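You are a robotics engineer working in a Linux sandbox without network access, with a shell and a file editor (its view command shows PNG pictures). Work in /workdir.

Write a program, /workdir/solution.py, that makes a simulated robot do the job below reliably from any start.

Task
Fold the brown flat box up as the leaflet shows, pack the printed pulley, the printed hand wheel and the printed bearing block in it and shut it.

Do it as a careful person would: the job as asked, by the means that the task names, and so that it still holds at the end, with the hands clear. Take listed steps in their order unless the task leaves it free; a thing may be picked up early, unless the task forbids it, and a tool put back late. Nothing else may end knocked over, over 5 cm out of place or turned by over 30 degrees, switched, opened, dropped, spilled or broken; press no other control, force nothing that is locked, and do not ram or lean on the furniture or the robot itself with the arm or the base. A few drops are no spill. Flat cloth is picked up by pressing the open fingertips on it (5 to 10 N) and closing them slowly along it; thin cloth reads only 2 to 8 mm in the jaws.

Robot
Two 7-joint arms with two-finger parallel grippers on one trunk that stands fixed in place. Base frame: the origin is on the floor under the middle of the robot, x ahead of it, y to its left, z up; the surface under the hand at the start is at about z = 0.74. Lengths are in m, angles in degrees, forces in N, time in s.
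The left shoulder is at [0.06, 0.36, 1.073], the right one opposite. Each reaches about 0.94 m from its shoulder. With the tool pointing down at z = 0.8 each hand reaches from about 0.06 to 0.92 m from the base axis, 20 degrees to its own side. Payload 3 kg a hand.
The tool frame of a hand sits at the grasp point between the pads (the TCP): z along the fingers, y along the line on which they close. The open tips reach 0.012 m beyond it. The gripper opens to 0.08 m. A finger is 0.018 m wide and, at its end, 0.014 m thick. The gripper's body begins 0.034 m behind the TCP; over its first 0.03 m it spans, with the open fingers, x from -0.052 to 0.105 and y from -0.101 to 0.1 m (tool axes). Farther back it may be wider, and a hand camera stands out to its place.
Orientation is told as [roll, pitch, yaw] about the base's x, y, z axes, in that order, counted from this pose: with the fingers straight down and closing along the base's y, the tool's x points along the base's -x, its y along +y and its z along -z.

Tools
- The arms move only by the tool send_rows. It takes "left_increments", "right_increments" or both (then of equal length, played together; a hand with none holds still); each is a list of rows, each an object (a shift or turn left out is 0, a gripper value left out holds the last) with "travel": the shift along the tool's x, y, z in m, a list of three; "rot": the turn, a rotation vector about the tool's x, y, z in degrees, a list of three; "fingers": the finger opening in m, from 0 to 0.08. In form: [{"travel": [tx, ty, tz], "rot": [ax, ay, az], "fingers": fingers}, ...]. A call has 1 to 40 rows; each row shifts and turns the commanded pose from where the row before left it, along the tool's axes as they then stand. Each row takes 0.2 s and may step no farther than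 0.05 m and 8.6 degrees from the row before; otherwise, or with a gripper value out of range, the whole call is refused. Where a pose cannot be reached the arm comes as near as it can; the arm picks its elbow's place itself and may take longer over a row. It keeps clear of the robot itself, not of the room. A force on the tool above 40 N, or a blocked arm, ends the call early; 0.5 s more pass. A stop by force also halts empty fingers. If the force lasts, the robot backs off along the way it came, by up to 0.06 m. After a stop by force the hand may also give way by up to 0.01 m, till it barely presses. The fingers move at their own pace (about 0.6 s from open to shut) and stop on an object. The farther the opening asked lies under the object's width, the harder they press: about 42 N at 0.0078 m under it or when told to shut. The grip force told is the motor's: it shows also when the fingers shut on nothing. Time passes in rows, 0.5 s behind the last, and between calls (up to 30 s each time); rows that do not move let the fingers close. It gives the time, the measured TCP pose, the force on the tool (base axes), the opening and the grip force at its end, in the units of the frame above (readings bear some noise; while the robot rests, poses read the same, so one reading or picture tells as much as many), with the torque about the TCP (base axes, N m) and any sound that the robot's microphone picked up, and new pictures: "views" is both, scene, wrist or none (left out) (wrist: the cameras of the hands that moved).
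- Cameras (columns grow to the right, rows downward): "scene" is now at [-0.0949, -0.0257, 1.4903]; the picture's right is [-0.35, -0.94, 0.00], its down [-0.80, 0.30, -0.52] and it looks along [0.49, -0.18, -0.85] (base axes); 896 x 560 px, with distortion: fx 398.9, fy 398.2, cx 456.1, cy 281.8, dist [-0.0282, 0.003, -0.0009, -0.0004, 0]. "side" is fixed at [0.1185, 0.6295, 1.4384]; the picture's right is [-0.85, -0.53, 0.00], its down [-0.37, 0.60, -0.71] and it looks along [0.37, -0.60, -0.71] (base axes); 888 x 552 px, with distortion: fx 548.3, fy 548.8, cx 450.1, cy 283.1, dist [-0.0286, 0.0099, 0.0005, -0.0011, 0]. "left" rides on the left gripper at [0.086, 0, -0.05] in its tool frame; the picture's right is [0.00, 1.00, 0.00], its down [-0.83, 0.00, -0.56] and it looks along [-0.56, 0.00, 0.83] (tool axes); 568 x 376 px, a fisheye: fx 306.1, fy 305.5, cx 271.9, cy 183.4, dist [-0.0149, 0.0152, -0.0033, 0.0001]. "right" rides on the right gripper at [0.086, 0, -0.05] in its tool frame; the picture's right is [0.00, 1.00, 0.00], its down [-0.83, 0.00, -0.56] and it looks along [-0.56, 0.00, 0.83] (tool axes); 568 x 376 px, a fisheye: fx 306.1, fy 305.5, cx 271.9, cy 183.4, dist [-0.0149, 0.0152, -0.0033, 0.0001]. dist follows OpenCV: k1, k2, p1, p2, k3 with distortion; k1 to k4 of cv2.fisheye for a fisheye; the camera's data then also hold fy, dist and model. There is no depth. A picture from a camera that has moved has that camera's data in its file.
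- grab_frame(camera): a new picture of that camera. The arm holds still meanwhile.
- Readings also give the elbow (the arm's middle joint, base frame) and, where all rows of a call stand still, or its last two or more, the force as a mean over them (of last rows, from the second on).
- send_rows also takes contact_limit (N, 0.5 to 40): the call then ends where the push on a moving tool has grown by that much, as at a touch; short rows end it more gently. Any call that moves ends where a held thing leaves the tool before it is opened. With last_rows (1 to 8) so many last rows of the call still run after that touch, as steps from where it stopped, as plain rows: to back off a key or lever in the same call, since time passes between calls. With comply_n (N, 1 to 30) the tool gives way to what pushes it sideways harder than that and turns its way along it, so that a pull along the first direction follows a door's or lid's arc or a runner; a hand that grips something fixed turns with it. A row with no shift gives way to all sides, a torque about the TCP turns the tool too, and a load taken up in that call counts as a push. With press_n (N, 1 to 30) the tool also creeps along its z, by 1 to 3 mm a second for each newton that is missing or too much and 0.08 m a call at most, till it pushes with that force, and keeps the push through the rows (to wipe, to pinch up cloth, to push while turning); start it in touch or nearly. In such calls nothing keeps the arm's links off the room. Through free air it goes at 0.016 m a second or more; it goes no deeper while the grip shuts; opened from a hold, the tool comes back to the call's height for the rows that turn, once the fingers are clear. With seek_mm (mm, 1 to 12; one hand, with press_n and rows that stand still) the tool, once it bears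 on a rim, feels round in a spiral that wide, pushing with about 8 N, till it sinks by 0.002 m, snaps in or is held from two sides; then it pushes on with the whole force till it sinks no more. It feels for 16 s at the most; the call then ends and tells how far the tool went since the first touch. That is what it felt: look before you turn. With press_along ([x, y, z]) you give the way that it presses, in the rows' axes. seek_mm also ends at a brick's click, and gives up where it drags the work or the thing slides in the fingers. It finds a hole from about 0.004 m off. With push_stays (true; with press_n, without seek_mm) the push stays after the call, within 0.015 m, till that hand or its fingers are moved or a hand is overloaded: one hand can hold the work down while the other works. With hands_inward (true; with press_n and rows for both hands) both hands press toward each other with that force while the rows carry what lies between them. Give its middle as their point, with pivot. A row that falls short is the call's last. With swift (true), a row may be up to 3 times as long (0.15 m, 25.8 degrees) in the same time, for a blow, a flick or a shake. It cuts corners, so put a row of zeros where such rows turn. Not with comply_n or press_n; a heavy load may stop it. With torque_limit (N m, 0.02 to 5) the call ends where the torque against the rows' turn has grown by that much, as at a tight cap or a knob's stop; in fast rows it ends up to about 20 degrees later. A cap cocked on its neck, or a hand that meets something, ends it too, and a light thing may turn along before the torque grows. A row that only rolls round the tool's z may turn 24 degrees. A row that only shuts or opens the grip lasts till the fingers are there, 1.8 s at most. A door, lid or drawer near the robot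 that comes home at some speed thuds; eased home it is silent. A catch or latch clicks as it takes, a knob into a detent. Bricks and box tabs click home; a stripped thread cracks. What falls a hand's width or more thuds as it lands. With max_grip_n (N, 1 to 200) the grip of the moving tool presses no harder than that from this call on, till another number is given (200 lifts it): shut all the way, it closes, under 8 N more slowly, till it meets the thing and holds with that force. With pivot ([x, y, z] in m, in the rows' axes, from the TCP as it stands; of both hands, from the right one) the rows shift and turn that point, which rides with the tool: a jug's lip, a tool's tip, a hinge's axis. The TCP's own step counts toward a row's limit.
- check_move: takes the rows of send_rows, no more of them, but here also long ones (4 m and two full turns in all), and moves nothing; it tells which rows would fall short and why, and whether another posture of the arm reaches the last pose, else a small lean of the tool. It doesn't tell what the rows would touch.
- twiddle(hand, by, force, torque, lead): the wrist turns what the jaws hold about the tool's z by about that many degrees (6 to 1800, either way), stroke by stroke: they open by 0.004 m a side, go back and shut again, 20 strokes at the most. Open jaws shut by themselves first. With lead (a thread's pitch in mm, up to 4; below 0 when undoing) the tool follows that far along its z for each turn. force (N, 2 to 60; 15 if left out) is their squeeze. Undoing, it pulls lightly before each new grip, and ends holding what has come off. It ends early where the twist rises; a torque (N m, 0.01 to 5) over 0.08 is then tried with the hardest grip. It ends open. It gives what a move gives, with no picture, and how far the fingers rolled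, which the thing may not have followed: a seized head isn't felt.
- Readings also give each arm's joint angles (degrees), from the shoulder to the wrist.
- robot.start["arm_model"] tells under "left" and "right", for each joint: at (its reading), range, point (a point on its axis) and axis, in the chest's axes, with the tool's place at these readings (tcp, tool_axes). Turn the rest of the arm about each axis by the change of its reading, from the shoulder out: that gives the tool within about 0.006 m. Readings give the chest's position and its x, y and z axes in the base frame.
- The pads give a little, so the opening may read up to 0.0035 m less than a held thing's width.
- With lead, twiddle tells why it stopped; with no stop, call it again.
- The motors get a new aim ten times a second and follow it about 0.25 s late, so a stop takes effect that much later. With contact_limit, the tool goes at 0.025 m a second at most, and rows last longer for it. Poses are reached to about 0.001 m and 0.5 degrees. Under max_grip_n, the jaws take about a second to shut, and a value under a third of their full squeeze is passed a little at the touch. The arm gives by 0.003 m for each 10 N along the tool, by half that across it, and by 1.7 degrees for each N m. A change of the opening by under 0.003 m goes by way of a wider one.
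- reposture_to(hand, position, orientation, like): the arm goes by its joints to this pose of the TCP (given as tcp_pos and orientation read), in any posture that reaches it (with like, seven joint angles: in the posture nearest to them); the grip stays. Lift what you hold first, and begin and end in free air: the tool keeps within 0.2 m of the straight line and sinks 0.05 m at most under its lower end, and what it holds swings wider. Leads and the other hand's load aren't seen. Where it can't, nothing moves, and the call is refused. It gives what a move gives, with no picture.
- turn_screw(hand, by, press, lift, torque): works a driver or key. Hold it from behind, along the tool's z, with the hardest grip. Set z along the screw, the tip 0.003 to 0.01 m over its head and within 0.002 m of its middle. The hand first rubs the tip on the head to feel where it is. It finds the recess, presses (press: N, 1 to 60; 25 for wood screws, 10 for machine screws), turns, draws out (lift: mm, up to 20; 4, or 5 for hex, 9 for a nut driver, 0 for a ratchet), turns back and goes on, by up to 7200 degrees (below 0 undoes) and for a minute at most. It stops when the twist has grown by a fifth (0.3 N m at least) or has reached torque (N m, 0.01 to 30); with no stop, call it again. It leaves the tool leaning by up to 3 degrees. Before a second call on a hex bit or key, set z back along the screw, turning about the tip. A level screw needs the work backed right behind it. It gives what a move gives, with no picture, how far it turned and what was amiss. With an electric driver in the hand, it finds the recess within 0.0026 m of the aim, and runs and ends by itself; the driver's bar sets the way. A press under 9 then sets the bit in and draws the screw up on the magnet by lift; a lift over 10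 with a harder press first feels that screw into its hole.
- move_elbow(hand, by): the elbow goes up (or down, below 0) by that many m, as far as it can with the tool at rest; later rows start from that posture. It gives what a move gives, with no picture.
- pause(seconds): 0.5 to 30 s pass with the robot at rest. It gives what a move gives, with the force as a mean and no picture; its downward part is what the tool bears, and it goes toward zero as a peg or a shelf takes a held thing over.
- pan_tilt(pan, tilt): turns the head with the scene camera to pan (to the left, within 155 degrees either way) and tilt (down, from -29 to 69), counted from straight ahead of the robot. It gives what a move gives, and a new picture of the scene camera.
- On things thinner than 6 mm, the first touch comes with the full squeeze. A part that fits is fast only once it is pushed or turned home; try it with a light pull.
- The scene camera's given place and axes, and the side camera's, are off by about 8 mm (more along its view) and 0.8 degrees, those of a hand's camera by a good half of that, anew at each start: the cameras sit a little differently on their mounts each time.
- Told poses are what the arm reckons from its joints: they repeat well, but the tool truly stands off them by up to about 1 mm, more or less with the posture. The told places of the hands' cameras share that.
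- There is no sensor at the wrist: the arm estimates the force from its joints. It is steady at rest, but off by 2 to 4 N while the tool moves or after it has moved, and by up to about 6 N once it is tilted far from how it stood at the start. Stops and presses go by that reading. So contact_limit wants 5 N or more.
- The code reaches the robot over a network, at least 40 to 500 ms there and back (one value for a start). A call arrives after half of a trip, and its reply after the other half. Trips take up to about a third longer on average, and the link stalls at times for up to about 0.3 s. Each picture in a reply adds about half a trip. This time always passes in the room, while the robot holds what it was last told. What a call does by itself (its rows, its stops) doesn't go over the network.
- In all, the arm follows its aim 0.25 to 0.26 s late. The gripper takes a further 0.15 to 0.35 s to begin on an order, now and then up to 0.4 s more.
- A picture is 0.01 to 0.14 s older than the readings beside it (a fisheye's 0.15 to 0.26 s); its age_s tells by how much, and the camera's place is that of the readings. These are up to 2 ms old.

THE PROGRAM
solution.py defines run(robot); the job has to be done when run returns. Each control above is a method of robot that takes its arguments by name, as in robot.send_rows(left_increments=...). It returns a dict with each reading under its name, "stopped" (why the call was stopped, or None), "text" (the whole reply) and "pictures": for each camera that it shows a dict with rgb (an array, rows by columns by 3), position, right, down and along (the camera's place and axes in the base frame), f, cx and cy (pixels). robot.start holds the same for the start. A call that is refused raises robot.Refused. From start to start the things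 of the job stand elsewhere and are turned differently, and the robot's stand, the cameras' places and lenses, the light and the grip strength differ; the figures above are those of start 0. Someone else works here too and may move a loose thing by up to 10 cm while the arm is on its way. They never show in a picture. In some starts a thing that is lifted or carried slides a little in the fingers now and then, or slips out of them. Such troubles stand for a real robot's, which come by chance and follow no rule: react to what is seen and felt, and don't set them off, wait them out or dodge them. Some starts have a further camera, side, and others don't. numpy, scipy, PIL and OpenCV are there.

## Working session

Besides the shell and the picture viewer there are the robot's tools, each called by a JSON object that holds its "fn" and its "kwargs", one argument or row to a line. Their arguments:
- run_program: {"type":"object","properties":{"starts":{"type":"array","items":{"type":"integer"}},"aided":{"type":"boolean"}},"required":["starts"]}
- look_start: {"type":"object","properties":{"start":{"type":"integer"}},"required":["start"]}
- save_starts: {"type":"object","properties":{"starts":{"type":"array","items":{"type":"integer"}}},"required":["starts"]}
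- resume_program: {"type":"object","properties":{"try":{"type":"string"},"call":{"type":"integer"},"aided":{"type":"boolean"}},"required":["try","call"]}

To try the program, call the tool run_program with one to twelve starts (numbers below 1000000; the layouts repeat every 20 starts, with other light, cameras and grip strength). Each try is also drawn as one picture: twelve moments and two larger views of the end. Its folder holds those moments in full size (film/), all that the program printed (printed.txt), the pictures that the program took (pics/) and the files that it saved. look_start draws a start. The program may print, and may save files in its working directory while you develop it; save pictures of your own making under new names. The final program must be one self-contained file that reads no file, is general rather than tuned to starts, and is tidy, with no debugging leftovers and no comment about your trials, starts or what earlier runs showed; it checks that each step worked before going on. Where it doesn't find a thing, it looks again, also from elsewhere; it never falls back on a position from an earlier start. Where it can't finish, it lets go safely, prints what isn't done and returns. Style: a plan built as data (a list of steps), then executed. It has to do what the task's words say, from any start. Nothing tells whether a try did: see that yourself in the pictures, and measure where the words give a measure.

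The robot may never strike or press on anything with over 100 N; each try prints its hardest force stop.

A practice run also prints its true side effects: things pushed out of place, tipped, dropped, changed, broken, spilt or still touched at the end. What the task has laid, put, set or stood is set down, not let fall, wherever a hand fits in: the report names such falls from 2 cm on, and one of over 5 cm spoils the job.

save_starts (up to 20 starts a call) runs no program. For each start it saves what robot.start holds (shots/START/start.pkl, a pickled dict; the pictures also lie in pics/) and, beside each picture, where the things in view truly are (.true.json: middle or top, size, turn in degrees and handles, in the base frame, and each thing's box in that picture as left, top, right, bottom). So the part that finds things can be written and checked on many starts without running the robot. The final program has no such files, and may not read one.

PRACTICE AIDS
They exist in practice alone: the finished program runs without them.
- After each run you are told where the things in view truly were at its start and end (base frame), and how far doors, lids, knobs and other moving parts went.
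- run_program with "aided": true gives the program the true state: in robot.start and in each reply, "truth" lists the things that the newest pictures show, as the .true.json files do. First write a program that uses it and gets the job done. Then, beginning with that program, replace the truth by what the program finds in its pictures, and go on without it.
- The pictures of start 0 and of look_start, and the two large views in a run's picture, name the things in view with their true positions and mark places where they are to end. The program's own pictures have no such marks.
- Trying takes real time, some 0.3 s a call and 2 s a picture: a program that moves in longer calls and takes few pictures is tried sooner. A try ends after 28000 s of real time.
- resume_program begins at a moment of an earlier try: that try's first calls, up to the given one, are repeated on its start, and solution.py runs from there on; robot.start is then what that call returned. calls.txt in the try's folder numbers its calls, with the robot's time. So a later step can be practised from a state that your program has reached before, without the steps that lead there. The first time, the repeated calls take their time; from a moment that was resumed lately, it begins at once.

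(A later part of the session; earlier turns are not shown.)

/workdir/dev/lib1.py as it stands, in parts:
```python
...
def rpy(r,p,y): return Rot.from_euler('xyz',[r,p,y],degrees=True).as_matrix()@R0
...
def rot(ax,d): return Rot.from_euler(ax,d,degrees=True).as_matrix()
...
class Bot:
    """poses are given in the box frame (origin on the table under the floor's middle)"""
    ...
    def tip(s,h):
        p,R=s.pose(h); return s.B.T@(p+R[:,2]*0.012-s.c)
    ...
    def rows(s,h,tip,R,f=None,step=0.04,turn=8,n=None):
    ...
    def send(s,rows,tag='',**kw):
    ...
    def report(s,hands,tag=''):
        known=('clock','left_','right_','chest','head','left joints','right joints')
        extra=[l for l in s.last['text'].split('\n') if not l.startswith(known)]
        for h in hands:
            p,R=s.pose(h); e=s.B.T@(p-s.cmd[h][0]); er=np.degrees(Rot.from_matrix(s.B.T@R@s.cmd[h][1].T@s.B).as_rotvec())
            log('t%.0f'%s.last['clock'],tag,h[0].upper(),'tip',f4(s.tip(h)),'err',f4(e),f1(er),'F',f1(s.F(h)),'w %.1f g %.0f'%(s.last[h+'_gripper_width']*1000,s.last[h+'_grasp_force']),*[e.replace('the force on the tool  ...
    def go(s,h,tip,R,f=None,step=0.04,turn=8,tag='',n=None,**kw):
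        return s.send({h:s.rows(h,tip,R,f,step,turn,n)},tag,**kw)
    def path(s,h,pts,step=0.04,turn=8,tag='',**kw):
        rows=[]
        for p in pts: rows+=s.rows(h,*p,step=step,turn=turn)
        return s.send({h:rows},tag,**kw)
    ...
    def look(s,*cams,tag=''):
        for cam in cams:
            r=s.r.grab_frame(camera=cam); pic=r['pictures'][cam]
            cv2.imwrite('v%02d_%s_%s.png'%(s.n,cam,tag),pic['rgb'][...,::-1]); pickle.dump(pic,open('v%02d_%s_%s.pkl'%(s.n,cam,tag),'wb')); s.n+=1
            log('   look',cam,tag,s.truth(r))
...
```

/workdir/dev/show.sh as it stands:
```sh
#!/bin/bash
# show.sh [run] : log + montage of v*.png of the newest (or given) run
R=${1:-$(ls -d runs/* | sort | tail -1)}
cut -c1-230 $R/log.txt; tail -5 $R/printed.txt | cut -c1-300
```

{"fn": "run_program", "kwargs": {
  "starts": [0],
  "aided": true
}}

```text
start 0: the program ran to its end; ended at 73 s after 46 calls; force stops 0; side effects: flat box is still touched; picture: runs/005_start0/film.png
truly, at the start (base frame, m): brown flat box middle [0.352, 0.003, 0.741], turned 2.0 degrees; printed pulley middle [0.533, -0.24, 0.75], turned 66.0 degrees; brown flat box inside top [0.352, 0.004, 0.743], turned 2.0 degrees; printed hand wheel middle [0.552, -0.126, 0.75], turned -145.0 degrees; printed bearing block middle [0.328, -0.26, 0.75], turned 156.0 degrees; box leaflet middle [0.743, 0.057, 0.873], turned -101.0 degrees; brown flat box right side middle [0.464, 0.007, 0.741], turned to 0.0 degrees (shut 90.0, open 0.0); brown flat box right back ear middle [0.46, 0.123, 0.741], turned to 0.0 degrees (shut 90.0, open 0.0); cloth tray middle [0.5, -0.51, 0.76], turned -90.0 degrees; brown flat box right front ear middle [0.468, -0.111, 0.741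], turned to -0.0 degrees (shut 90.0, open 0.0); brown flat box inner wall middle [0.358, -0.172, 0.741], turned to 0.0 degrees (shut 90.0, open 0.0); brown flat box right lid wing middle [0.446, 0.239, 0.741], turned to 0.0 degrees (shut 90.0, open 0.0); brown flat box back wall middle [0.348, 0.12, 0.741], turned to -0.0 degrees (shut 90.0, open 0.0); brown flat box wall top middle [0.357, -0.143, 0.741], turned to -0.0 degrees (shut 90.0, open 0.0); brown flat box front wall middle [0.356, -0.114, 0.741], turned to -0.0 degrees (shut 90.0, open 0.0); brown flat box lid middle [0.344, 0.232, 0.741], turned to 0.0 degrees (shut 90.0, open 0.0)
truly, at the end (base frame, m): brown flat box middle [0.352, 0.001, 0.741], turned 2.0 degrees; printed pulley middle [0.533, -0.24, 0.75], turned 66.0 degrees; brown flat box inside top [0.352, 0.003, 0.743], turned 2.0 degrees; printed hand wheel middle [0.552, -0.126, 0.75], turned -145.0 degrees; printed bearing block middle [0.328, -0.26, 0.75], turned 156.0 degrees; brown flat box left side middle [0.24, -0.003, 0.742], turned to 1.4 degrees (shut 90.0, open 0.0); brown flat box right side middle [0.464, 0.004, 0.742], turned to 1.8 degrees (shut 90.0, open 0.0); brown flat box left back ear middle [0.236, 0.114, 0.742], turned to 0.1 degrees (shut 90.0, open 0.0); brown flat box left front ear middle [0.244, -0.12, 0.742], turned to 0.0 degrees (shut 90.0, open 0.0); brown flat box back wall middle [0.348, 0.118, 0.742], turned to 0.3 degrees (shut 90.0, open 0.0); brown flat box front wall middle [0.356, -0.116, 0.742], turned to 0.0 degrees (shut 90.0, open 0.0); brown flat box right back ear middle [0.46, 0.121, 0.742], turned to 0.0 degrees (shut 90.0, open 0.0); brown flat box right front ear middle [0.468, -0.113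, 0.742], turned to -0.0 degrees (shut 90.0, open 0.0); brown flat box wall top middle [0.357, -0.145, 0.742], turned to -0.0 degrees (shut 90.0, open 0.0); brown flat box inner wall middle [0.357, -0.174, 0.742], turned to -0.0 degrees (shut 90.0, open 0.0); box leaflet middle [0.743, 0.057, 0.873], turned -101.0 degrees
truly, parts that move: brown flat box right side turns from 90 (shut) to 0 (open) degrees: 0 at the start, 0 to 16.4 on the way, 1.8 at the end; brown flat box right back ear turns from 90 (shut) to 0 (open) degrees: 0 at the start, 0 to 0 on the way, 0 at the end; brown flat box right front ear turns from 90 (shut) to 0 (open) degrees: -0 at the start, -0 to -0 on the way, -0 at the end; brown flat box inner wall turns from 90 (shut) to 0 (open) degrees: 0 at the start, 0 to 0 on the way, -0 at the end; brown flat box right lid wing turns from 90 (shut) to 0 (open) degrees: 0 at the start, 0 to 0 on the way, -0 at the end; brown flat box back wall turns from 90 (shut) to 0 (open) degrees: -0 at the start, -0 to 0.6 on the way, 0.3 at the end; brown flat box wall top turns from 90 (shut) to 0 (open) degrees: -0 at the start, -0 to -0 on the way, -0 at the end; brown flat box front wall turns from 90 (shut) to 0 (open) degrees: -0 at the start, -0 to 0.1 on the way, 0 at the end
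```

```bash
cd /workdir; dev/show.sh
```

```text
t2  L tip [-65.0 0.5 149.8] err [-0.0 0.5 -0.2] [0.1 -0.0 -0.1] F [0.9 -0.5 0.5] w 80.0 g 0 | box=[-0.2 0.0 1.0] y2.0 t0
t4  L tip [-64.9 0.0 12.3] err [0.2 -0.0 0.3] [0.1 0.2 -0.3] F [0.2 0.9 2.4] w 80.0 g 0 | box=[-0.2 0.0 1.0] y2.0 t0
t6 touch card L tip [-64.5 -0.0 3.2] err [0.0 0.0 0.0] [0.0 -0.0 0.0] F [0.6 1.2 3.6] w 80.0 g 0 stopped in row 7 (left hand): contact | box=[-0.2 0.0 1.0] y2.0 t0
t8 press L tip [-64.5 -0.1 2.9] err [-0.0 -0.1 -0.3] [-0.0 -0.1 0.0] F [-2.5 7.7 25.9] w 80.0 g 0 | box=[-0.2 0.0 1.0] y2.0 t0
   look side  box=[-0.2 0.0 1.0] y2.0 t0
t12  R tip [119.4 -99.9 149.9] err [-0.6 0.1 -0.1] [-0.1 -0.0 0.2] F [0.6 0.2 -0.4] w 80.0 g 0 | box=[-0.2 0.0 1.0] y2.0 t0
t15  R tip [103.2 -0.6 59.5] err [-0.7 -0.6 -0.5] [-0.2 -0.2 -0.3] F [1.6 -0.7 0.2] w 80.0 g 0 | box=[-0.2 -1.0 1.0] y2.0 t0
t16  R tip [102.8 0.4 11.8] err [-1.0 0.4 -0.2] [-0.2 -0.0 0.3] F [0.7 1.6 -0.3] w 80.0 g 0 | box=[-0.2 -1.0 1.0] y2.0 t0
t18 pad table R tip [102.7 0.1 2.9] err [0.0 0.0 0.0] [0.0 0.0 0.0] F [0.9 0.8 0.5] w 80.0 g 0 stopped in row 7 (right hand): contact | box=[-0.2 -1.0 1.0] y2.0 t0
t19  R tip [103.6 -0.1 3.3] err [-0.2 -0.1 0.4] [0.0 0.3 -0.3] F [1.4 1.6 0.8] w 80.0 g 0 | box=[-0.2 -1.0 1.0] y2.0 t0
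t22 push R tip [97.6 -0.2 2.9] err [2.7 -0.3 0.0] [0.1 -0.1 -0.2] F [8.3 2.1 1.0] w 80.0 g 0 | box=[-0.2 -1.0 1.0] y2.0 t0
t23 lift R tip [97.5 -0.7 4.6] err [2.7 -0.8 -0.3] [0.1 0.1 -0.3] F [8.7 1.7 -1.6] w 80.0 g 0 | Rs=1.6 box=[-0.2 -1.0 1.0] y2.0 t0
t24 lift R tip [97.1 -0.8 7.0] err [2.8 -0.9 -0.9] [0.0 0.1 -0.4] F [8.9 -0.4 -2.5] w 80.0 g 0 | Rs=4.2 box=[-0.2 -1.0 1.0] y2.0 t0
t26 lift R tip [93.6 0.2 11.9] err [0.3 0.2 -1.0] [0.0 0.3 -0.3] F [1.5 0.1 -1.2] w 80.0 g 0 | Rs=0.3 box=[-0.2 -1.0 1.0] y2.0 t0
t29 lift R tip [90.6 0.0 22.6] err [0.3 -0.0 -0.3] [0.0 0.3 -0.3] F [0.5 0.3 -1.5] w 80.0 g 0 | Rs=0.3 box=[-0.2 -1.0 1.0] y2.0 t0
   look right pad Rs=0.3 box=[-0.2 -1.0 1.0] y2.0 t0
t31 off R tip [118.4 -0.1 22.4] err [0.7 -0.1 -0.5] [0.0 0.4 -0.3] F [0.6 -0.4 -0.6] w 80.0 g 0 | Rs=0.3 box=[-0.2 -1.0 1.0] y2.0 t0
t32  R tip [118.5 -0.8 79.5] err [0.7 -0.8 -0.5] [0.1 0.2 -0.3] F [0.4 0.2 -0.7] w 80.0 g 0 | Rs=0.3 box=[-0.2 -1.0 1.0] y2.0 t0
   look right pad Rs=0.3 box=[-0.2 -1.0 1.0] y2.0 t0
t34  R tip [158.1 -1.1 59.2] err [0.4 -1.1 -0.8] [-0.1 0.3 -0.3] F [0.3 1.3 0.5] w 0.0 g 33 | Rs=0.3 box=[-0.2 -1.0 1.0] y2.0 t0
t35  R tip [158.0 0.0 10.5] err [0.3 0.0 -1.5] [-0.1 0.3 -0.3] F [1.1 0.7 1.7] w 0.0 g 32 | Rs=0.3 box=[-0.2 -1.0 1.0] y2.0 t0
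t37 outer table R tip [158.0 -0.4 0.5] err [0.0 0.0 0.0] [0.0 -0.0 -0.0] F [0.8 0.8 2.0] w 0.0 g 32 stopped in row 8 (right hand): contact | Rs=0.3 box=[-0.2 -1.0 1.0] y2.0 t0
t38  R tip [158.0 -0.3 0.7] err [0.2 -0.4 0.2] [0.4 0.1 0.2] F [1.3 1.4 1.5] w 0.0 g 33 | Rs=0.3 box=[-0.2 -1.0 1.0] y2.0 t0
t41 push R tip [150.5 0.1 0.9] err [1.8 0.0 0.4] [0.4 -0.1 0.2] F [6.4 2.7 0.2] w 0.0 g 33 | Rs=0.8 box=[-0.2 -1.0 1.0] y2.0 t0
t42 lift R tip [150.2 0.1 2.2] err [1.5 0.0 -0.3] [0.4 -0.1 0.2] F [6.4 2.6 -0.1] w 0.0 g 33 | Rs=2.3 box=[-0.2 -1.0 1.0] y2.0 t0
t44 lift R tip [149.9 0.0 5.2] err [1.6 -0.1 -0.3] [0.4 -0.1 0.1] F [4.9 2.3 -1.2] w 0.0 g 33 | Rs=5.8 box=[-0.3 -2.0 1.0] y2.0 t0
t46 lift R tip [149.4 -0.5 9.6] err [2.1 -0.5 -0.9] [0.4 -0.2 0.1] F [6.3 2.3 -1.8] w 0.0 g 33 | Ls=0.3 Rs=9.9 box=[-0.3 -2.0 2.0] y2.0 t0
t49 lift R tip [147.4 -1.2 19.5] err [3.1 -1.3 -1.0] [0.4 -0.3 0.1] F [9.1 0.4 -2.6] w 0.0 g 32 | Ls=1.5 Rs=16.2 box=[-0.3 -2.0 4.0] y2.0 t1 bw=0.6
   look right outer Ls=1.5 Rs=16.4 box=[-0.3 -2.0 3.0] y2.0 t1 bw=0.6
t50 off R tip [171.7 0.3 19.7] err [-0.0 0.2 -0.8] [0.4 0.3 0.2] F [-0.1 0.0 1.2] w 0.0 g 32 | Ls=1.4 Rs=0.9 box=[-0.3 -2.0 1.0] y2.0 t0 bw=0.3
t51  R tip [171.2 -0.8 79.8] err [-0.6 -0.9 -0.2] [0.4 0.1 0.2] F [0.7 0.5 0.7] w 0.0 g 32 | Ls=1.4 Rs=0.9 box=[-0.3 -2.0 1.0] y2.0 t0 bw=0.3
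   look right outer Ls=1.4 Rs=0.9 box=[-0.3 -2.0 1.0] y2.0 t0 bw=0.3
t55  R tip [159.7 -0.4 79.7] err [-0.3 -0.4 -0.3] [0.2 -0.0 0.3] F [0.8 1.7 -0.1] w 0.0 g 32 | Ls=1.4 Rs=0.9 box=[-0.3 -2.0 1.0] y2.0 t0 bw=0.3
t56  R tip [151.9 -0.2 59.3] err [-0.8 -0.2 -0.7] [0.1 -0.1 -0.1] F [0.3 0.8 0.2] w 0.0 g 33 | Ls=1.4 Rs=0.9 box=[-0.3 -2.0 1.0] y2.0 t0 bw=0.3
t57  R tip [152.2 0.4 11.9] err [-0.5 0.4 -0.1] [0.1 -0.0 -0.1] F [0.6 0.9 0.7] w 0.0 g 32 | Ls=1.4 Rs=0.9 box=[-0.3 -2.0 1.0] y2.0 t0 bw=0.3
t59 xface table R tip [151.5 0.0 0.1] err [0.0 0.0 0.0] [-0.0 -0.0 -0.0] F [0.6 1.1 1.2] w 0.0 g 33 stopped in row 8 (right hand): contact | Ls=1.4 Rs=0.9 box=[-0.3 -2.0 1.0] y2.0 t0 bw=0.3
t60  R tip [153.4 0.4 0.6] err [0.7 0.3 0.5] [0.2 0.0 0.3] F [-0.1 0.1 0.7] w 0.0 g 33 | Ls=1.4 Rs=0.9 box=[-0.3 -2.0 1.0] y2.0 t0 bw=0.3
t62 push R tip [145.8 -0.2 1.1] err [2.1 -0.2 1.0] [0.2 -0.2 0.3] F [5.5 1.3 -0.1] w 0.0 g 33 | Ls=1.4 Rs=1.6 box=[-0.3 -2.0 1.0] y2.0 t0 bw=0.3
t64 lift R tip [146.0 -0.4 2.8] err [2.3 -0.4 0.7] [0.2 -0.2 0.3] F [5.4 0.8 -0.5] w 0.0 g 32 | Ls=1.4 Rs=3.4 box=[-0.3 -2.0 1.0] y2.0 t0 bw=0.3
t66 lift R tip [145.9 -0.5 4.6] err [2.6 -0.5 -0.5] [0.1 -0.3 0.3] F [6.2 -0.5 -1.8] w 0.0 g 32 | Ls=1.4 Rs=5.3 box=[-0.3 -2.0 1.0] y2.0 t0 bw=0.3
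t67 lift R tip [145.1 -0.8 9.1] err [2.9 -0.9 -1.0] [0.1 -0.3 0.3] F [7.0 -0.1 -3.5] w 0.0 g 33 | Ls=1.4 Rs=9.8 box=[-0.3 -2.0 1.0] y2.0 t0 bw=0.3
t70 lift R tip [139.8 -0.0 19.9] err [0.6 -0.1 -0.2] [0.2 -0.1 0.4] F [1.1 -0.7 -1.7] w 0.0 g 32 | Ls=1.4 Rs=1.8 box=[-0.3 -2.0 1.0] y2.0 t0 bw=0.3
   look right xface Ls=1.4 Rs=1.8 box=[-0.3 -2.0 1.0] y2.0 t0 bw=0.3
t72 off R tip [167.2 0.0 20.1] err [0.5 -0.0 -0.0] [0.1 0.1 0.4] F [1.3 0.3 -1.5] w 0.0 g 32 | Ls=1.4 Rs=1.8 box=[-0.3 -2.0 1.0] y2.0 t0 bw=0.3
t73  R tip [167.2 -0.7 79.7] err [0.5 -0.7 -0.3] [0.2 -0.1 0.4] F [1.5 0.3 -1.0] w 0.0 g 33 | Ls=1.4 Rs=1.8 box=[-0.3 -2.0 1.0] y2.0 t0 bw=0.3
   look right xface Ls=1.4 Rs=1.8 box=[-0.3 -2.0 1.0] y2.0 t0 bw=0.3
```

```bash
cd /workdir
cat > dev/e1.py <<'E'
def run(robot):
    b=Bot(robot,[0.3522,0.003],2.2)
    RL=rot('y',-12)@rpy(0,0,0)
    b.send({'left':b.rows('left',[-0.045,0.0,0.15],RL,0.06),'right':b.rows('right',[0.16,-0.15,0.15],rpy(0,0,90),0.03)})
    b.send({'left':b.rows('left',[-0.045,0.0,0.012],RL),'right':b.rows('right',[0.153,-0.1,0.1],rpy(0,0,179))})
    b.go('left',[-0.045,0.0,-0.005],RL,contact_limit=8,step=0.002,tag='touch card')
    b.send({'left':[{}]*4},press_n=25,push_stays=True,tag='press')
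    b.look('side')
    RR=rpy(0,0,180)
    b.path('right',[([0.153,0,0.04],RR),([0.153,0,0.01],RR)])
    b.go('right',[0.153,0,-0.005],RR,contact_limit=5,step=0.002,tag='table')
    z=b.tip('right')[2]
    def pose(P,tilt):
        Q=rot('y',tilt); return np.array([P[0],0,P[1]])+Q@np.array([0.009,0,0]),Q@RR
    def arc(th,r,pre=0):
        c,s=np.cos(np.radians(th)),np.sin(np.radians(th))
        return (0.0866+(r-pre)*c+0.0015*s,0.0015+(r-pre)*s-0.0015*c)
    b.go('right',*pose((0.138-0.004,z-0.0005),0),step=0.002,tag='push')
    for ths in ((2,4,6,8,10),(14,18,22,26),(30,35,40)):
        b.path('right',[pose(arc(t,0.0515,np.interp(t,[0,15,40],[0.004,0.004,0.0015])),np.interp(t,[5,30],[0,20])) for t in ths],tag='lift%d'%ths[-1])
    b.go('right',*pose(arc(70,0.04),20),step=0.004,tag='70')
    cur=70
    def sweep(to,tag=''):
        nonlocal cur
        b.path('right',[pose(arc(t,0.04),np.interp(t,[70,100],[20,10])) for t in np.linspace(cur,to,int(abs(to-cur)/8)+2)[1:]],tag='%d'%to); cur=to
    for m in (90,110,130,150):
        sweep(m); sweep(m-15); sweep(max(25,m-80))
        b.last=robot.pause(seconds=4); b.report(['right'],'wait')
    b.look('side')
E
cat dev/lib1.py dev/e1.py > solution.py
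```

```text
(no output)
```

{"fn": "run_program", "kwargs": {
  "starts": [0],
  "aided": true
}}

```text
start 0: the program ran to its end; ended at 68 s after 29 calls; force stops 0; side effects: flat box is still touched; picture: runs/006_start0/film.png
truly, at the start (base frame, m): brown flat box middle [0.352, 0.003, 0.741], turned 2.0 degrees; printed pulley middle [0.533, -0.24, 0.75], turned 66.0 degrees; brown flat box inside top [0.352, 0.004, 0.743], turned 2.0 degrees; printed hand wheel middle [0.552, -0.126, 0.75], turned -145.0 degrees; printed bearing block middle [0.328, -0.26, 0.75], turned 156.0 degrees; box leaflet middle [0.743, 0.057, 0.873], turned -101.0 degrees; brown flat box right side middle [0.464, 0.007, 0.741], turned to 0.0 degrees (shut 90.0, open 0.0); brown flat box right back ear middle [0.46, 0.123, 0.741], turned to 0.0 degrees (shut 90.0, open 0.0); cloth tray middle [0.5, -0.51, 0.76], turned -90.0 degrees; brown flat box right front ear middle [0.468, -0.111, 0.741], turned to -0.0 degrees (shut 90.0, open 0.0); brown flat box inner wall middle [0.358, -0.172, 0.741], turned to 0.0 degrees (shut 90.0, open 0.0); brown flat box right lid wing middle [0.446, 0.239, 0.741], turned to 0.0 degrees (shut 90.0, open 0.0); brown flat box back wall middle [0.348, 0.12, 0.741], turned to -0.0 degrees (shut 90.0, open 0.0); brown flat box wall top middle [0.357, -0.143, 0.741], turned to -0.0 degrees (shut 90.0, open 0.0); brown flat box front wall middle [0.356, -0.114, 0.741], turned to -0.0 degrees (shut 90.0, open 0.0); brown flat box lid middle [0.344, 0.232, 0.741], turned to 0.0 degrees (shut 90.0, open 0.0)
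truly, at the end (base frame, m): brown flat box middle [0.352, 0.002, 0.741], turned 2.0 degrees; printed pulley middle [0.533, -0.24, 0.75], turned 66.0 degrees; brown flat box inside top [0.352, 0.004, 0.743], turned 2.0 degrees; printed hand wheel middle [0.552, -0.126, 0.75], turned -145.0 degrees; printed bearing block middle [0.328, -0.26, 0.75], turned 156.0 degrees; brown flat box right side middle [0.465, 0.006, 0.742], turned to 0.1 degrees (shut 90.0, open 0.0); brown flat box left side middle [0.24, -0.002, 0.742], turned to 0.1 degrees (shut 90.0, open 0.0); brown flat box right back ear middle [0.46, 0.123, 0.742], turned to 0.0 degrees (shut 90.0, open 0.0); brown flat box back wall middle [0.348, 0.119, 0.741], turned to 0.1 degrees (shut 90.0, open 0.0); brown flat box right front ear middle [0.469, -0.112, 0.742], turned to -0.0 degrees (shut 90.0, open 0.0); brown flat box front wall middle [0.357, -0.115, 0.742], turned to 0.0 degrees (shut 90.0, open 0.0); brown flat box left back ear middle [0.236, 0.115, 0.742], turned to 0.1 degrees (shut 90.0, open 0.0); brown flat box left front ear middle [0.245, -0.12, 0.742], turned to 0.0 degrees (shut 90.0, open 0.0); brown flat box wall top middle [0.358, -0.144, 0.742], turned to -0.0 degrees (shut 90.0, open 0.0); brown flat box inner wall middle [0.359, -0.173, 0.742], turned to -0.0 degrees (shut 90.0, open 0.0); brown flat box lid middle [0.344, 0.231, 0.742], turned to -0.1 degrees (shut 90.0, open 0.0)
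truly, parts that move: brown flat box right side turns from 90 (shut) to 0 (open) degrees: 0 at the start, 0 to 8.8 on the way, 0.1 at the end; brown flat box right back ear turns from 90 (shut) to 0 (open) degrees: 0 at the start, 0 to 0 on the way, 0 at the end; brown flat box right front ear turns from 90 (shut) to 0 (open) degrees: -0 at the start, -0 to -0 on the way, -0 at the end; brown flat box inner wall turns from 90 (shut) to 0 (open) degrees: 0 at the start, 0 to 0 on the way, -0 at the end; brown flat box right lid wing turns from 90 (shut) to 0 (open) degrees: 0 at the start, 0 to 0 on the way, 0 at the end; brown flat box back wall turns from 90 (shut) to 0 (open) degrees: -0 at the start, -0 to 0.1 on the way, 0.1 at the end; brown flat box wall top turns from 90 (shut) to 0 (open) degrees: -0 at the start, -0 to -0 on the way, -0 at the end; brown flat box front wall turns from 90 (shut) to 0 (open) degrees: -0 at the start, -0 to -0 on the way, 0 at the end
```

```bash
cd /workdir; dev/show.sh | tail -n +7 | sed 's/w [0-9.]* g [0-9]*//'
```

```text
   look side  box=[-0.2 0.0 1.0] y2.0 t0
t12  R tip [151.3 -0.9 8.9] err [-1.6 -0.8 -1.1] [-0.3 0.2 -0.3] F [0.8 0.3 -0.5]  | box=[-0.2 0.0 1.0] y2.0 t0
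t14 table R tip [152.6 -0.9 0.3] err [0.0 0.0 0.0] [0.0 0.0 0.0] F [0.6 1.6 -0.4]  stopped in row 7 (right hand): contact | box=[-0.2 0.0 1.0] y2.0 t0
t16 push R tip [146.4 -0.7 0.5] err [3.3 -0.7 0.7] [-0.1 -0.5 0.1] F [12.1 2.3 -0.3]  | box=[-0.2 0.0 1.0] y2.0 t0
t18 lift10 R tip [145.6 -1.0 8.4] err [2.9 -1.0 0.8] [-0.0 -0.5 -0.1] F [9.0 1.1 -2.7]  | Rs=8.8 box=[-0.2 -1.0 1.0] y2.0 t0
t19 lift26 R tip [139.3 0.2 19.0] err [-0.3 0.2 0.2] [0.1 -0.5 0.3] F [2.4 0.9 -1.4]  | box=[-0.2 -1.0 1.0] y2.0 t0
t20 lift40 R tip [133.7 -0.5 29.3] err [-0.6 -0.5 -0.1] [-0.2 -0.2 0.3] F [2.9 1.4 -1.9]  | box=[-0.2 -1.0 1.0] y2.0 t0
t22 70 R tip [109.9 -0.3 35.1] err [-0.3 -0.3 -0.4] [-0.2 -0.2 0.3] F [2.0 1.1 -1.3]  | box=[-0.2 -1.0 1.0] y2.0 t0
t24 90 R tip [96.2 -0.9 38.9] err [-0.7 -0.9 -0.5] [0.0 -0.0 0.2] F [1.0 0.1 -0.1]  | box=[-0.2 -1.0 1.0] y2.0 t0
t25 75 R tip [106.5 -0.0 36.7] err [-0.4 -0.0 -0.2] [0.1 0.1 0.3] F [0.3 0.5 -1.2]  | box=[-0.2 -1.0 1.0] y2.0 t0
t27 25 R tip [131.3 -0.5 14.1] err [-0.7 -0.5 0.2] [0.2 -0.3 0.3] F [-0.3 0.6 0.0]  | box=[-0.2 -1.0 1.0] y2.0 t0
t32 wait R tip [131.4 -0.6 13.9] err [-0.6 -0.6 -0.0] [0.2 -0.3 0.2] F [-0.4 0.7 -0.2]  | box=[-0.2 -1.0 1.0] y2.0 t0
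t35 110 R tip [82.9 -0.9 37.5] err [-0.3 -0.9 -0.6] [0.0 -0.1 0.5] F [1.8 1.2 0.9]  | box=[-0.2 -1.0 1.0] y2.0 t0
t36 95 R tip [92.6 -0.3 39.1] err [-0.9 -0.3 -0.5] [0.2 -0.2 0.1] F [0.7 2.2 1.1]  | box=[-0.2 -1.0 1.0] y2.0 t0
t39 30 R tip [129.3 -0.6 17.0] err [-1.2 -0.6 -0.1] [0.0 -0.3 0.2] F [2.4 1.3 0.0]  | box=[-0.2 -1.0 1.0] y2.0 t0
t44 wait R tip [129.3 -0.6 17.2] err [-1.2 -0.6 0.1] [0.0 -0.4 0.2] F [2.5 1.4 0.1]  | box=[-0.2 -1.0 1.0] y2.0 t0
t47 130 R tip [70.1 -0.8 30.9] err [-0.9 -0.8 -0.7] [-0.2 -0.1 0.3] F [0.5 -0.3 -0.1]  | box=[-0.2 -1.0 1.0] y2.0 t0
t48 115 R tip [79.3 -0.5 36.6] err [-0.7 -0.4 -0.2] [-0.2 -0.1 0.2] F [-0.7 -0.2 -0.3]  | box=[-0.2 -1.0 1.0] y2.0 t0
t51 50 R tip [120.7 -0.4 27.5] err [-1.2 -0.3 -0.6] [-0.3 -0.1 0.4] F [1.5 2.0 -0.2]  | box=[-0.2 -1.0 1.0] y2.0 t0
t56 wait R tip [120.8 -0.5 27.7] err [-1.1 -0.4 -0.4] [-0.2 -0.1 0.4] F [1.5 2.0 -0.3]  | box=[-0.2 -1.0 1.0] y2.0 t0
t59 150 R tip [60.6 -0.4 20.8] err [-0.9 -0.3 -0.5] [-0.2 0.1 0.3] F [1.4 1.6 0.2]  | box=[-0.2 -1.0 1.0] y2.0 t0
t60 135 R tip [67.3 -0.7 29.1] err [-0.9 -0.7 -0.2] [-0.2 0.1 0.2] F [-0.2 0.2 -0.7]  | box=[-0.2 -1.0 1.0] y2.0 t0
t63 70 R tip [109.3 -0.2 34.8] err [-0.9 -0.2 -0.7] [-0.1 -0.1 0.4] F [1.2 0.5 -0.4]  | box=[-0.2 -1.0 1.0] y2.0 t0
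t68 wait R tip [109.4 -0.2 35.0] err [-0.8 -0.2 -0.5] [-0.1 -0.1 0.4] F [1.0 0.8 -0.5]  | box=[-0.2 -1.0 1.0] y2.0 t0
   look side  box=[-0.2 -1.0 1.0] y2.0 t0
```

```bash
cd /workdir; cat > dev/e1.py <<'E'
def run(robot):
    b=Bot(robot,[0.3522,0.003],2.2)
    RL=rot('y',-12)@rpy(0,0,0)
    b.send({'left':b.rows('left',[-0.045,0.0,0.15],RL,0.06),'right':b.rows('right',[0.16,-0.15,0.15],rpy(0,0,90),0.0)})
    b.send({'left':b.rows('left',[-0.045,0.0,0.012],RL),'right':b.rows('right',[0.153,-0.1,0.1],rpy(0,0,179))})
    b.go('left',[-0.045,0.0,-0.005],RL,contact_limit=8,step=0.002,tag='touch card')
    b.send({'left':[{}]*4},press_n=30,push_stays=True,tag='press')
    b.look('side')
    def arc(th,r,pre=0):
        c,s=np.cos(np.radians(th)),np.sin(np.radians(th))
        return (b.boxp[0]+0.0866+(r-pre)*c+0.0015*s,0.0015+(r-pre)*s-0.0015*c)
    for RR,off in ((rpy(0,0,180),0.009),(rpy(0,0,90),0.0125)):
        def pose(P,tilt):
            Q=rot('y',tilt); return np.array([P[0],0,P[1]])+Q@np.array([off,0,0]),Q@RR
        b.path('right',[([0.158,0,0.04],RR),([0.158,0,0.01],RR)])
        b.go('right',[0.158,0,-0.005],RR,contact_limit=5,step=0.002,tag='table')
        z=b.tip('right')[2]
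        b.go('right',*pose((b.boxp[0]+0.138-0.0055,z-0.0012),0),step=0.002,tag='push')
        ok=True
        for t in (6,12,17,22,28,34,40,48):
            P=arc(t,0.0515,np.interp(t,[0,20,48],[0.0055,0.0055,0.003]))
            b.go('right',*pose((P[0],P[1]-0.0005),0),step=0.002,tag='lift%d'%t)
            if b.ang['Rs']<t/3: ok=False; break
        if ok: break
        b.go('right',[0.158,0,0.04],RR)
    if not ok: return
    b.go('right',*pose(arc(55,0.0515,0.002),20),step=0.004,tag='55')
    b.go('right',*pose(arc(70,0.04),20),step=0.004,tag='70')
    cur=70
    def sweep(to,tag=''):
        nonlocal cur
        b.path('right',[pose(arc(t,0.04),20) for t in np.linspace(cur,to,int(abs(to-cur)/8)+2)[1:]],tag='%d'%to); cur=to
    for m in (90,110,130,150):
        sweep(m); sweep(m-15); sweep(max(25,m-80))
        b.last=robot.pause(seconds=3); b.report(['right'],'wait')
E
cat dev/lib1.py dev/e1.py > solution.py
```

```text
(no output)
```

{"fn": "run_program", "kwargs": {
  "starts": [0],
  "aided": true
}}

```text
start 0: the program ran to its end; ended at 88 s after 43 calls; force stops 1, the hardest at 40 N; side effects: flat box is still touched; picture: runs/007_start0/film.png
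truly, at the start (base frame, m): brown flat box middle [0.352, 0.003, 0.741], turned 2.0 degrees; printed pulley middle [0.533, -0.24, 0.75], turned 66.0 degrees; brown flat box inside top [0.352, 0.004, 0.743], turned 2.0 degrees; printed hand wheel middle [0.552, -0.126, 0.75], turned -145.0 degrees; printed bearing block middle [0.328, -0.26, 0.75], turned 156.0 degrees; box leaflet middle [0.743, 0.057, 0.873], turned -101.0 degrees; brown flat box right side middle [0.464, 0.007, 0.741], turned to 0.0 degrees (shut 90.0, open 0.0); brown flat box right back ear middle [0.46, 0.123, 0.741], turned to 0.0 degrees (shut 90.0, open 0.0); cloth tray middle [0.5, -0.51, 0.76], turned -90.0 degrees; brown flat box right front ear middle [0.468, -0.111, 0.741], turned to -0.0 degrees (shut 90.0, open 0.0); brown flat box inner wall middle [0.358, -0.172, 0.741], turned to 0.0 degrees (shut 90.0, open 0.0); brown flat box right lid wing middle [0.446, 0.239, 0.741], turned to 0.0 degrees (shut 90.0, open 0.0); brown flat box back wall middle [0.348, 0.12, 0.741], turned to -0.0 degrees (shut 90.0, open 0.0); brown flat box wall top middle [0.357, -0.143, 0.741], turned to -0.0 degrees (shut 90.0, open 0.0); brown flat box front wall middle [0.356, -0.114, 0.741], turned to -0.0 degrees (shut 90.0, open 0.0); brown flat box lid middle [0.344, 0.232, 0.741], turned to 0.0 degrees (shut 90.0, open 0.0)
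truly, at the end (base frame, m): brown flat box middle [0.297, 0.001, 0.741], turned 1.0 degrees; printed pulley middle [0.533, -0.24, 0.75], turned 66.0 degrees; brown flat box inside top [0.297, 0.002, 0.743], turned 1.0 degrees; printed hand wheel middle [0.552, -0.126, 0.75], turned -145.0 degrees; printed bearing block middle [0.328, -0.26, 0.75], turned 156.0 degrees; brown flat box right side middle [0.409, 0.002, 0.747], turned to 12.8 degrees (shut 90.0, open 0.0); brown flat box back wall middle [0.296, 0.118, 0.741], turned to 0.0 degrees (shut 90.0, open 0.0); brown flat box front wall middle [0.298, -0.117, 0.742], turned to 0.1 degrees (shut 90.0, open 0.0); brown flat box left side middle [0.185, -0.001, 0.742], turned to 1.0 degrees (shut 90.0, open 0.0); brown flat box right back ear middle [0.408, 0.118, 0.747], turned to 0.0 degrees (shut 90.0, open 0.0); brown flat box right front ear middle [0.41, -0.116, 0.747], turned to -0.0 degrees (shut 90.0, open 0.0); brown flat box wall top middle [0.299, -0.146, 0.742], turned to -0.0 degrees (shut 90.0, open 0.0); brown flat box left back ear middle [0.184, 0.116, 0.742], turned to 0.0 degrees (shut 90.0, open 0.0); brown flat box left front ear middle [0.186, -0.118, 0.742], turned to -0.0 degrees (shut 90.0, open 0.0); brown flat box inner wall middle [0.299, -0.174, 0.742], turned to -0.0 degrees (shut 90.0, open 0.0); brown flat box lid middle [0.295, 0.23, 0.741], turned to -0.0 degrees (shut 90.0, open 0.0)
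truly, parts that move: brown flat box right side turns from 90 (shut) to 0 (open) degrees: 0 at the start, 0 to 40.2 on the way, 12.8 at the end; brown flat box right back ear turns from 90 (shut) to 0 (open) degrees: 0 at the start, 0 to 0 on the way, 0 at the end; brown flat box right front ear turns from 90 (shut) to 0 (open) degrees: -0 at the start, -0 to -0 on the way, -0 at the end; brown flat box inner wall turns from 90 (shut) to 0 (open) degrees: 0 at the start, 0 to 0 on the way, -0 at the end; brown flat box right lid wing turns from 90 (shut) to 0 (open) degrees: 0 at the start, 0 to 0 on the way, 0 at the end; brown flat box back wall turns from 90 (shut) to 0 (open) degrees: -0 at the start, -0 to 0.3 on the way, 0 at the end; brown flat box wall top turns from 90 (shut) to 0 (open) degrees: -0 at the start, -0 to -0 on the way, -0 at the end; brown flat box front wall turns from 90 (shut) to 0 (open) degrees: -0 at the start, -0 to 0.1 on the way, 0.1 at the end
```

```bash
cd /workdir; dev/show.sh | tail -n +9 | sed 's/w [0-9.]* g [0-9]*//; s/\] \[[-0-9. ]*\] F/] F/; s/ y2.0 t0//'
```

```text
t14 table R tip [157.4 -1.7 0.3] err [0.0 0.0 0.0] F [0.7 1.5 -0.5]  stopped in row 7 (right hand): contact | box=[-0.2 0.0 1.0]
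t17 push R tip [146.4 -0.2 0.6] err [5.0 -0.2 1.5] F [14.8 1.5 -0.6]  | Rs=0.3 box=[-0.2 -1.0 1.0]
t18 lift6 R tip [146.2 -0.2 4.4] err [4.8 -0.2 0.1] F [14.9 1.1 -2.4]  | Rs=4.9 box=[-0.2 -1.0 1.0]
t19 lift12 R tip [145.4 0.1 10.0] err [4.6 0.1 0.9] F [15.3 0.2 -3.6]  | Rs=10.9 box=[-0.2 -1.0 1.0]
t20 lift17 R tip [144.7 0.2 13.4] err [4.8 0.1 0.4] F [15.5 0.2 -3.0]  | Rs=14.0 box=[-0.2 -1.0 1.0]
t22 lift22 R tip [143.4 0.0 17.5] err [4.6 -0.0 0.6] F [15.5 0.3 -1.8]  | Rs=17.4 box=[-0.2 -1.0 1.0]
t23 lift28 R tip [136.7 0.9 21.6] err [-0.6 0.9 -0.0] F [0.7 1.1 0.3]  | Rs=3.3 box=[-0.2 -1.0 1.0]
t24  R tip [157.7 0.6 39.7] err [-0.3 0.6 -0.3] F [0.2 -0.2 -0.8]  | Rs=3.3 box=[-0.2 -1.0 1.0]
t28  R tip [157.0 0.7 10.1] err [-1.0 0.7 0.1] F [-0.5 0.9 0.5]  | Rs=3.3 box=[-0.2 -1.0 1.0]
t30 table R tip [158.0 1.2 0.4] err [0.0 0.0 0.0] F [0.4 1.0 0.2]  stops so far: 1, the hardest at 40 N stopped in row 7 (right hand): the force on the tool passed its limit at 40 N (the readings are from 
t32 push R tip [145.9 0.3 0.2] err [2.2 0.3 1.0] F [5.6 0.9 3.9]  stops so far: 1, the hardest at 40 N | Rs=3.6 box=[-6.2 0.2 1.0]
t34 lift6 R tip [138.5 0.4 3.5] err [-0.3 0.4 -0.8] F [1.5 1.0 -0.6]  stops so far: 1, the hardest at 40 N | Rs=6.1 box=[-13.2 0.5 2.0] y1.0 t0
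t36 lift12 R tip [131.6 -0.2 7.8] err [0.4 -0.2 -1.3] F [4.5 0.9 -0.5]  stops so far: 1, the hardest at 40 N | Ls=0.4 Rs=8.4 box=[-19.2 -0.3 2.0] y1.0 t0
t37 lift17 R tip [125.5 0.3 11.9] err [1.2 0.3 -1.1] F [5.4 0.5 -0.6]  stops so far: 1, the hardest at 40 N | Ls=0.8 Rs=10.9 box=[-24.2 0.9 3.0] y1.0 t1
t39 lift22 R tip [119.9 -0.2 16.9] err [1.6 -0.2 -0.0] F [8.7 0.9 -1.8]  stops so far: 1, the hardest at 40 N | Ls=1.3 Rs=14.3 box=[-29.2 0.1 4.0] y1.0 t1 bw=0.3 lid=-0.3
t40 lift28 R tip [115.2 -0.4 21.4] err [3.3 -0.4 -0.2] F [9.7 0.1 -1.8]  stops so far: 1, the hardest at 40 N | Ls=1.5 Rs=18.9 box=[-32.2 0.2 4.0] y1.0 t2 bw=0.3 lid=-0.3
t42 lift34 R tip [109.9 -1.0 25.6] err [2.9 -1.0 -0.6] F [9.7 0.4 -1.6]  stops so far: 1, the hardest at 40 N | Ls=1.5 Rs=23.8 box=[-36.2 0.4 4.0] y1.0 t2
t44 lift40 R tip [103.2 0.2 30.4] err [2.7 0.2 -0.2] F [7.5 0.2 -0.8]  stops so far: 1, the hardest at 40 N | Ls=1.4 Rs=30.1 box=[-40.2 0.5 4.0] y1.0 t1
t45 lift48 R tip [94.0 -0.1 36.0] err [1.5 -0.1 -0.0] F [5.9 1.8 -1.3]  stops so far: 1, the hardest at 40 N | Ls=1.2 Rs=40.2 box=[-45.2 0.7 3.0] y1.0 t1
t46 55 R tip [82.9 0.5 36.1] err [0.1 0.5 -0.8] F [0.2 1.2 -1.4]  stops so far: 1, the hardest at 40 N | Ls=1.0 Rs=16.7 box=[-52.2 0.0 1.0] y1.0 t0
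t48 70 R tip [62.1 0.1 34.1] err [0.9 0.1 -0.2] F [1.0 0.6 -0.9]  stops so far: 1, the hardest at 40 N | Ls=1.0 Rs=16.7 box=[-52.2 0.0 1.0] y1.0 t0
t50 90 R tip [48.5 -0.5 36.8] err [0.9 -0.5 -0.4] F [2.5 1.3 -1.3]  stops so far: 1, the hardest at 40 N | Ls=1.0 Rs=16.7 box=[-52.2 0.0 1.0] y1.0 t0
t51 75 R tip [58.4 0.8 35.4] err [0.5 0.8 -0.0] F [0.8 2.1 -0.9]  stops so far: 1, the hardest at 40 N | Ls=1.0 Rs=16.7 box=[-52.2 0.0 1.0] y1.0 t0
t53 25 R tip [83.5 0.6 12.7] err [0.5 0.5 -0.0] F [1.7 1.3 1.3]  stops so far: 1, the hardest at 40 N | Ls=1.0 Rs=10.4 box=[-52.2 0.0 1.0] y1.0 t0
t57 wait R tip [83.5 0.6 12.7] err [0.5 0.5 -0.0] F [1.5 2.0 1.0]  stops so far: 1, the hardest at 40 N | Ls=1.0 Rs=10.4 box=[-52.2 0.0 1.0] y1.0 t0
t60 110 R tip [37.7 -0.3 36.8] err [4.1 -0.4 1.4] F [9.7 -0.7 0.9]  stops so far: 1, the hardest at 40 N | Ls=1.0 Rs=12.8 box=[-53.2 0.0 1.0] y1.0 t0
t61 95 R tip [44.2 0.3 37.2] err [1.1 0.2 0.0] F [0.4 1.5 -1.0]  stops so far: 1, the hardest at 40 N | Ls=1.0 Rs=12.8 box=[-53.2 0.0 1.0] y1.0 t0
t64 30 R tip [80.5 0.1 16.0] err [0.1 0.0 0.1] F [-0.0 1.4 0.1]  stops so far: 1, the hardest at 40 N | Ls=1.0 Rs=12.8 box=[-53.2 0.0 1.0] y1.0 t0
t67 wait R tip [80.8 -0.0 15.9] err [0.3 -0.1 -0.0] F [-0.0 1.4 -0.3]  stops so far: 1, the hardest at 40 N | Ls=1.0 Rs=12.8 box=[-53.2 0.0 1.0] y1.0 t0
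t70 130 R tip [34.1 -0.2 36.8] err [13.9 -0.4 7.9] F [15.8 -2.3 2.3]  right hand out of reach, approached as far as the arm can: row 12 (row 12: the arm would meet the other arm; short by 0.004 m and 0.0 de
t71 115 R tip [38.8 -0.4 38.7] err [10.3 -0.5 4.5] F [7.4 -0.3 -3.2]  stops so far: 1, the hardest at 40 N | Ls=1.0 Rs=12.8 box=[-54.2 0.1 1.0] y1.0 t0
t74 50 R tip [78.8 0.2 31.3] err [7.9 0.2 4.4] F [0.1 1.0 -0.3]  stops so far: 1, the hardest at 40 N | Ls=1.0 Rs=12.8 box=[-54.2 0.1 1.0] y1.0 t0
t78 wait R tip [78.9 0.2 31.4] err [7.9 0.2 4.5] F [0.1 0.8 -0.4]  stops so far: 1, the hardest at 40 N | Ls=1.0 Rs=12.8 box=[-54.2 0.1 1.0] y1.0 t0
t81 150 R tip [33.9 -0.4 36.7] err [24.1 -0.6 18.0] F [15.8 -0.8 4.0]  right hand out of reach, approached as far as the arm can: row 11 (row 11: the arm would meet the other arm; short by 0.004 m and 0.0 d
t82 135 R tip [37.5 -0.9 40.8] err [20.8 -0.9 14.2] F [10.2 -0.5 -5.2]  stops so far: 1, the hardest at 40 N | Ls=1.0 Rs=12.8 box=[-54.3 -0.9 1.0] y1.0 t0
t84 70 R tip [77.9 0.2 49.4] err [18.8 0.1 15.1] F [1.2 0.2 -0.3]  stops so far: 1, the hardest at 40 N | Ls=1.0 Rs=12.8 box=[-55.2 0.1 1.0] y1.0 t0
t88 wait R tip [77.8 0.2 49.4] err [18.6 0.2 15.1] F [1.3 0.2 -0.7]  stops so far: 1, the hardest at 40 N | Ls=1.0 Rs=12.8 box=[-55.2 0.1 1.0] y1.0 t0
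```

```bash
cd /workdir; grep -m1 "passed its limit" runs/007_start0/log.txt | cut -c100-700; grep -m1 "would meet" runs/007_start0/log.txt | cut -c100-700; sed -n 1,8p runs/007_start0/log.txt | cut -c1-130
python3 - <<'E'
s=open('dev/lib1.py').read()
s=s.replace("'left joints','right joints')","'left joints','right joints','stops so far')")
open('dev/lib1.py','w').write(s)
E
cat > dev/e1.py <<'E'
def run(robot):
    b=Bot(robot,[0.3522,0.003],2.2)
    RL=rot('y',-12)@rpy(0,0,0)
    b.send({'left':b.rows('left',[-0.045,0.0,0.15],RL,0.06),'right':b.rows('right',[0.16,-0.15,0.15],rpy(0,0,90),0.0)})
    b.send({'left':b.rows('left',[-0.045,0.0,0.008],RL),'right':b.rows('right',[0.158,0,0.1],rpy(0,0,90))})
    b.send({'left':[{}]*4},press_n=25,push_stays=True,tag='press')
    b.look('side')
    def arc(th,r,pre=0):
        c,s=np.cos(np.radians(th)),np.sin(np.radians(th))
        return (b.boxp[0]+0.0866+(r-pre)*c+0.0015*s,0.0015+(r-pre)*s-0.0015*c)
    RR,off=rpy(0,0,90),0.0135
    def pose(P,tilt):
        Q=rot('y',tilt); return np.array([P[0],0,P[1]])+Q@np.array([off,0,0]),Q@RR
    b.path('right',[([0.158,0,0.04],RR),([0.158,0,0.005],RR)])
    b.go('right',[0.158,0,-0.005],RR,contact_limit=5,step=0.001,tag='table')
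    z=b.tip('right')[2]
    b.go('right',*pose((b.boxp[0]+0.138-0.004,z-0.0015),0),step=0.002,tag='push')
    for t in (8,16,24,32,42,55):
        P=arc(t,0.0515,np.interp(t,[0,20,48],[0.004,0.0045,0.002]))
        b.go('right',*pose((P[0],P[1]-0.0015),0),step=0.002,tag='lift%d'%t)
        if b.ang['Rs']<t/3: break
    b.path('right',[([0.16,0,0.03],RR),([0.17,0,0.08],RR)],step=0.01,tag='off')
    if b.ang['Rs']<12: return
    RR,off=rpy(0,0,180),0.009
    b.path('right',[pose((0.15,0.08),15),pose((0.145,0.006),15)],tag='under')
    b.path('right',[pose(arc(t,r),15) for t,r in((10,0.055),(20,0.049),(35,0.046),(50,0.044),(70,0.04))],step=0.004,tag='70')
    cur=70
    def sweep(to,tag=''):
        nonlocal cur
        b.path('right',[pose(arc(t,0.04),15) for t in np.linspace(cur,to,int(abs(to-cur)/10)+2)[1:]],tag='%d'%to); cur=to
    for m in (90,110,130,150):
        sweep(m); sweep(max(25,m-65))
        if m in (110,150):
            b.last=robot.pause(seconds=8); b.report(['right'],'wait')
    b.look('side')
E
cat dev/lib1.py dev/e1.py > solution.py
```

```text
o far: 1, the hardest at 40 N stopped in row 7 (right hand): the force on the tool passed its limit at 40 N (the readings are from after the stop); the commanded pose is now the measured one | Rs=3.3 box=[-1.2 -1.0 1.0] y2.0 t0
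 hand out of reach, approached as far as the arm can: row 12 (row 12: the arm would meet the other arm; short by 0.004 m and 0.0 degrees) stops so far: 1, the hardest at 40 N | Ls=1.0 Rs=12.8 box=[-54.2 0.1 1.0] y1.0 t0
t3  L tip [-45.1 -0.1 149.6] err [-0.0 -0.1 -0.3] [-0.1 0.3 0.1] F [0.4 -0.2 0.4] w 60.0 g 0 | box=[-0.2 0.0 1.0] y2.0 t0
t3  R tip [159.3 -149.4 149.3] err [-0.7 0.6 -0.7] [-0.1 -0.1 0.1] F [0.4 -0.4 0.6] w 0.0 g 31 | box=[-0.2 0.0 1.0] y2.0 t0
t6  L tip [-44.8 0.4 12.2] err [0.3 0.4 0.3] [-0.1 0.3 0.1] F [-0.2 1.5 2.7] w 60.0 g 0 | box=[-0.2 0.0 1.0] y2.0 t0
t6  R tip [152.3 -100.8 99.3] err [-0.7 -0.7 -0.7] [-0.3 0.0 0.2] F [1.2 -1.0 0.6] w 0.0 g 31 | box=[-0.2 0.0 1.0] y2.0 t0
t8 touch card L tip [-44.8 0.2 5.1] err [0.0 0.0 0.0] [0.0 -0.0 0.0] F [-0.2 1.7 3.7] w 60.0 g 0 stopped in row 6 (left hand): con
t10 press L tip [-44.7 -0.0 4.4] err [0.1 -0.2 -0.7] [-0.0 0.2 0.0] F [-3.2 8.2 30.1] w 60.2 g 1 | box=[-0.2 0.0 1.0] y2.0 t0
   look side  box=[-0.2 0.0 1.0] y2.0 t0
t12  R tip [157.1 -0.6 8.3] err [-0.9 -0.5 -1.7] [-0.3 -0.0 0.1] F [0.7 0.2 -0.4] w 0.0 g 31 | box=[-0.2 0.0 1.0] y2.0 t0
```

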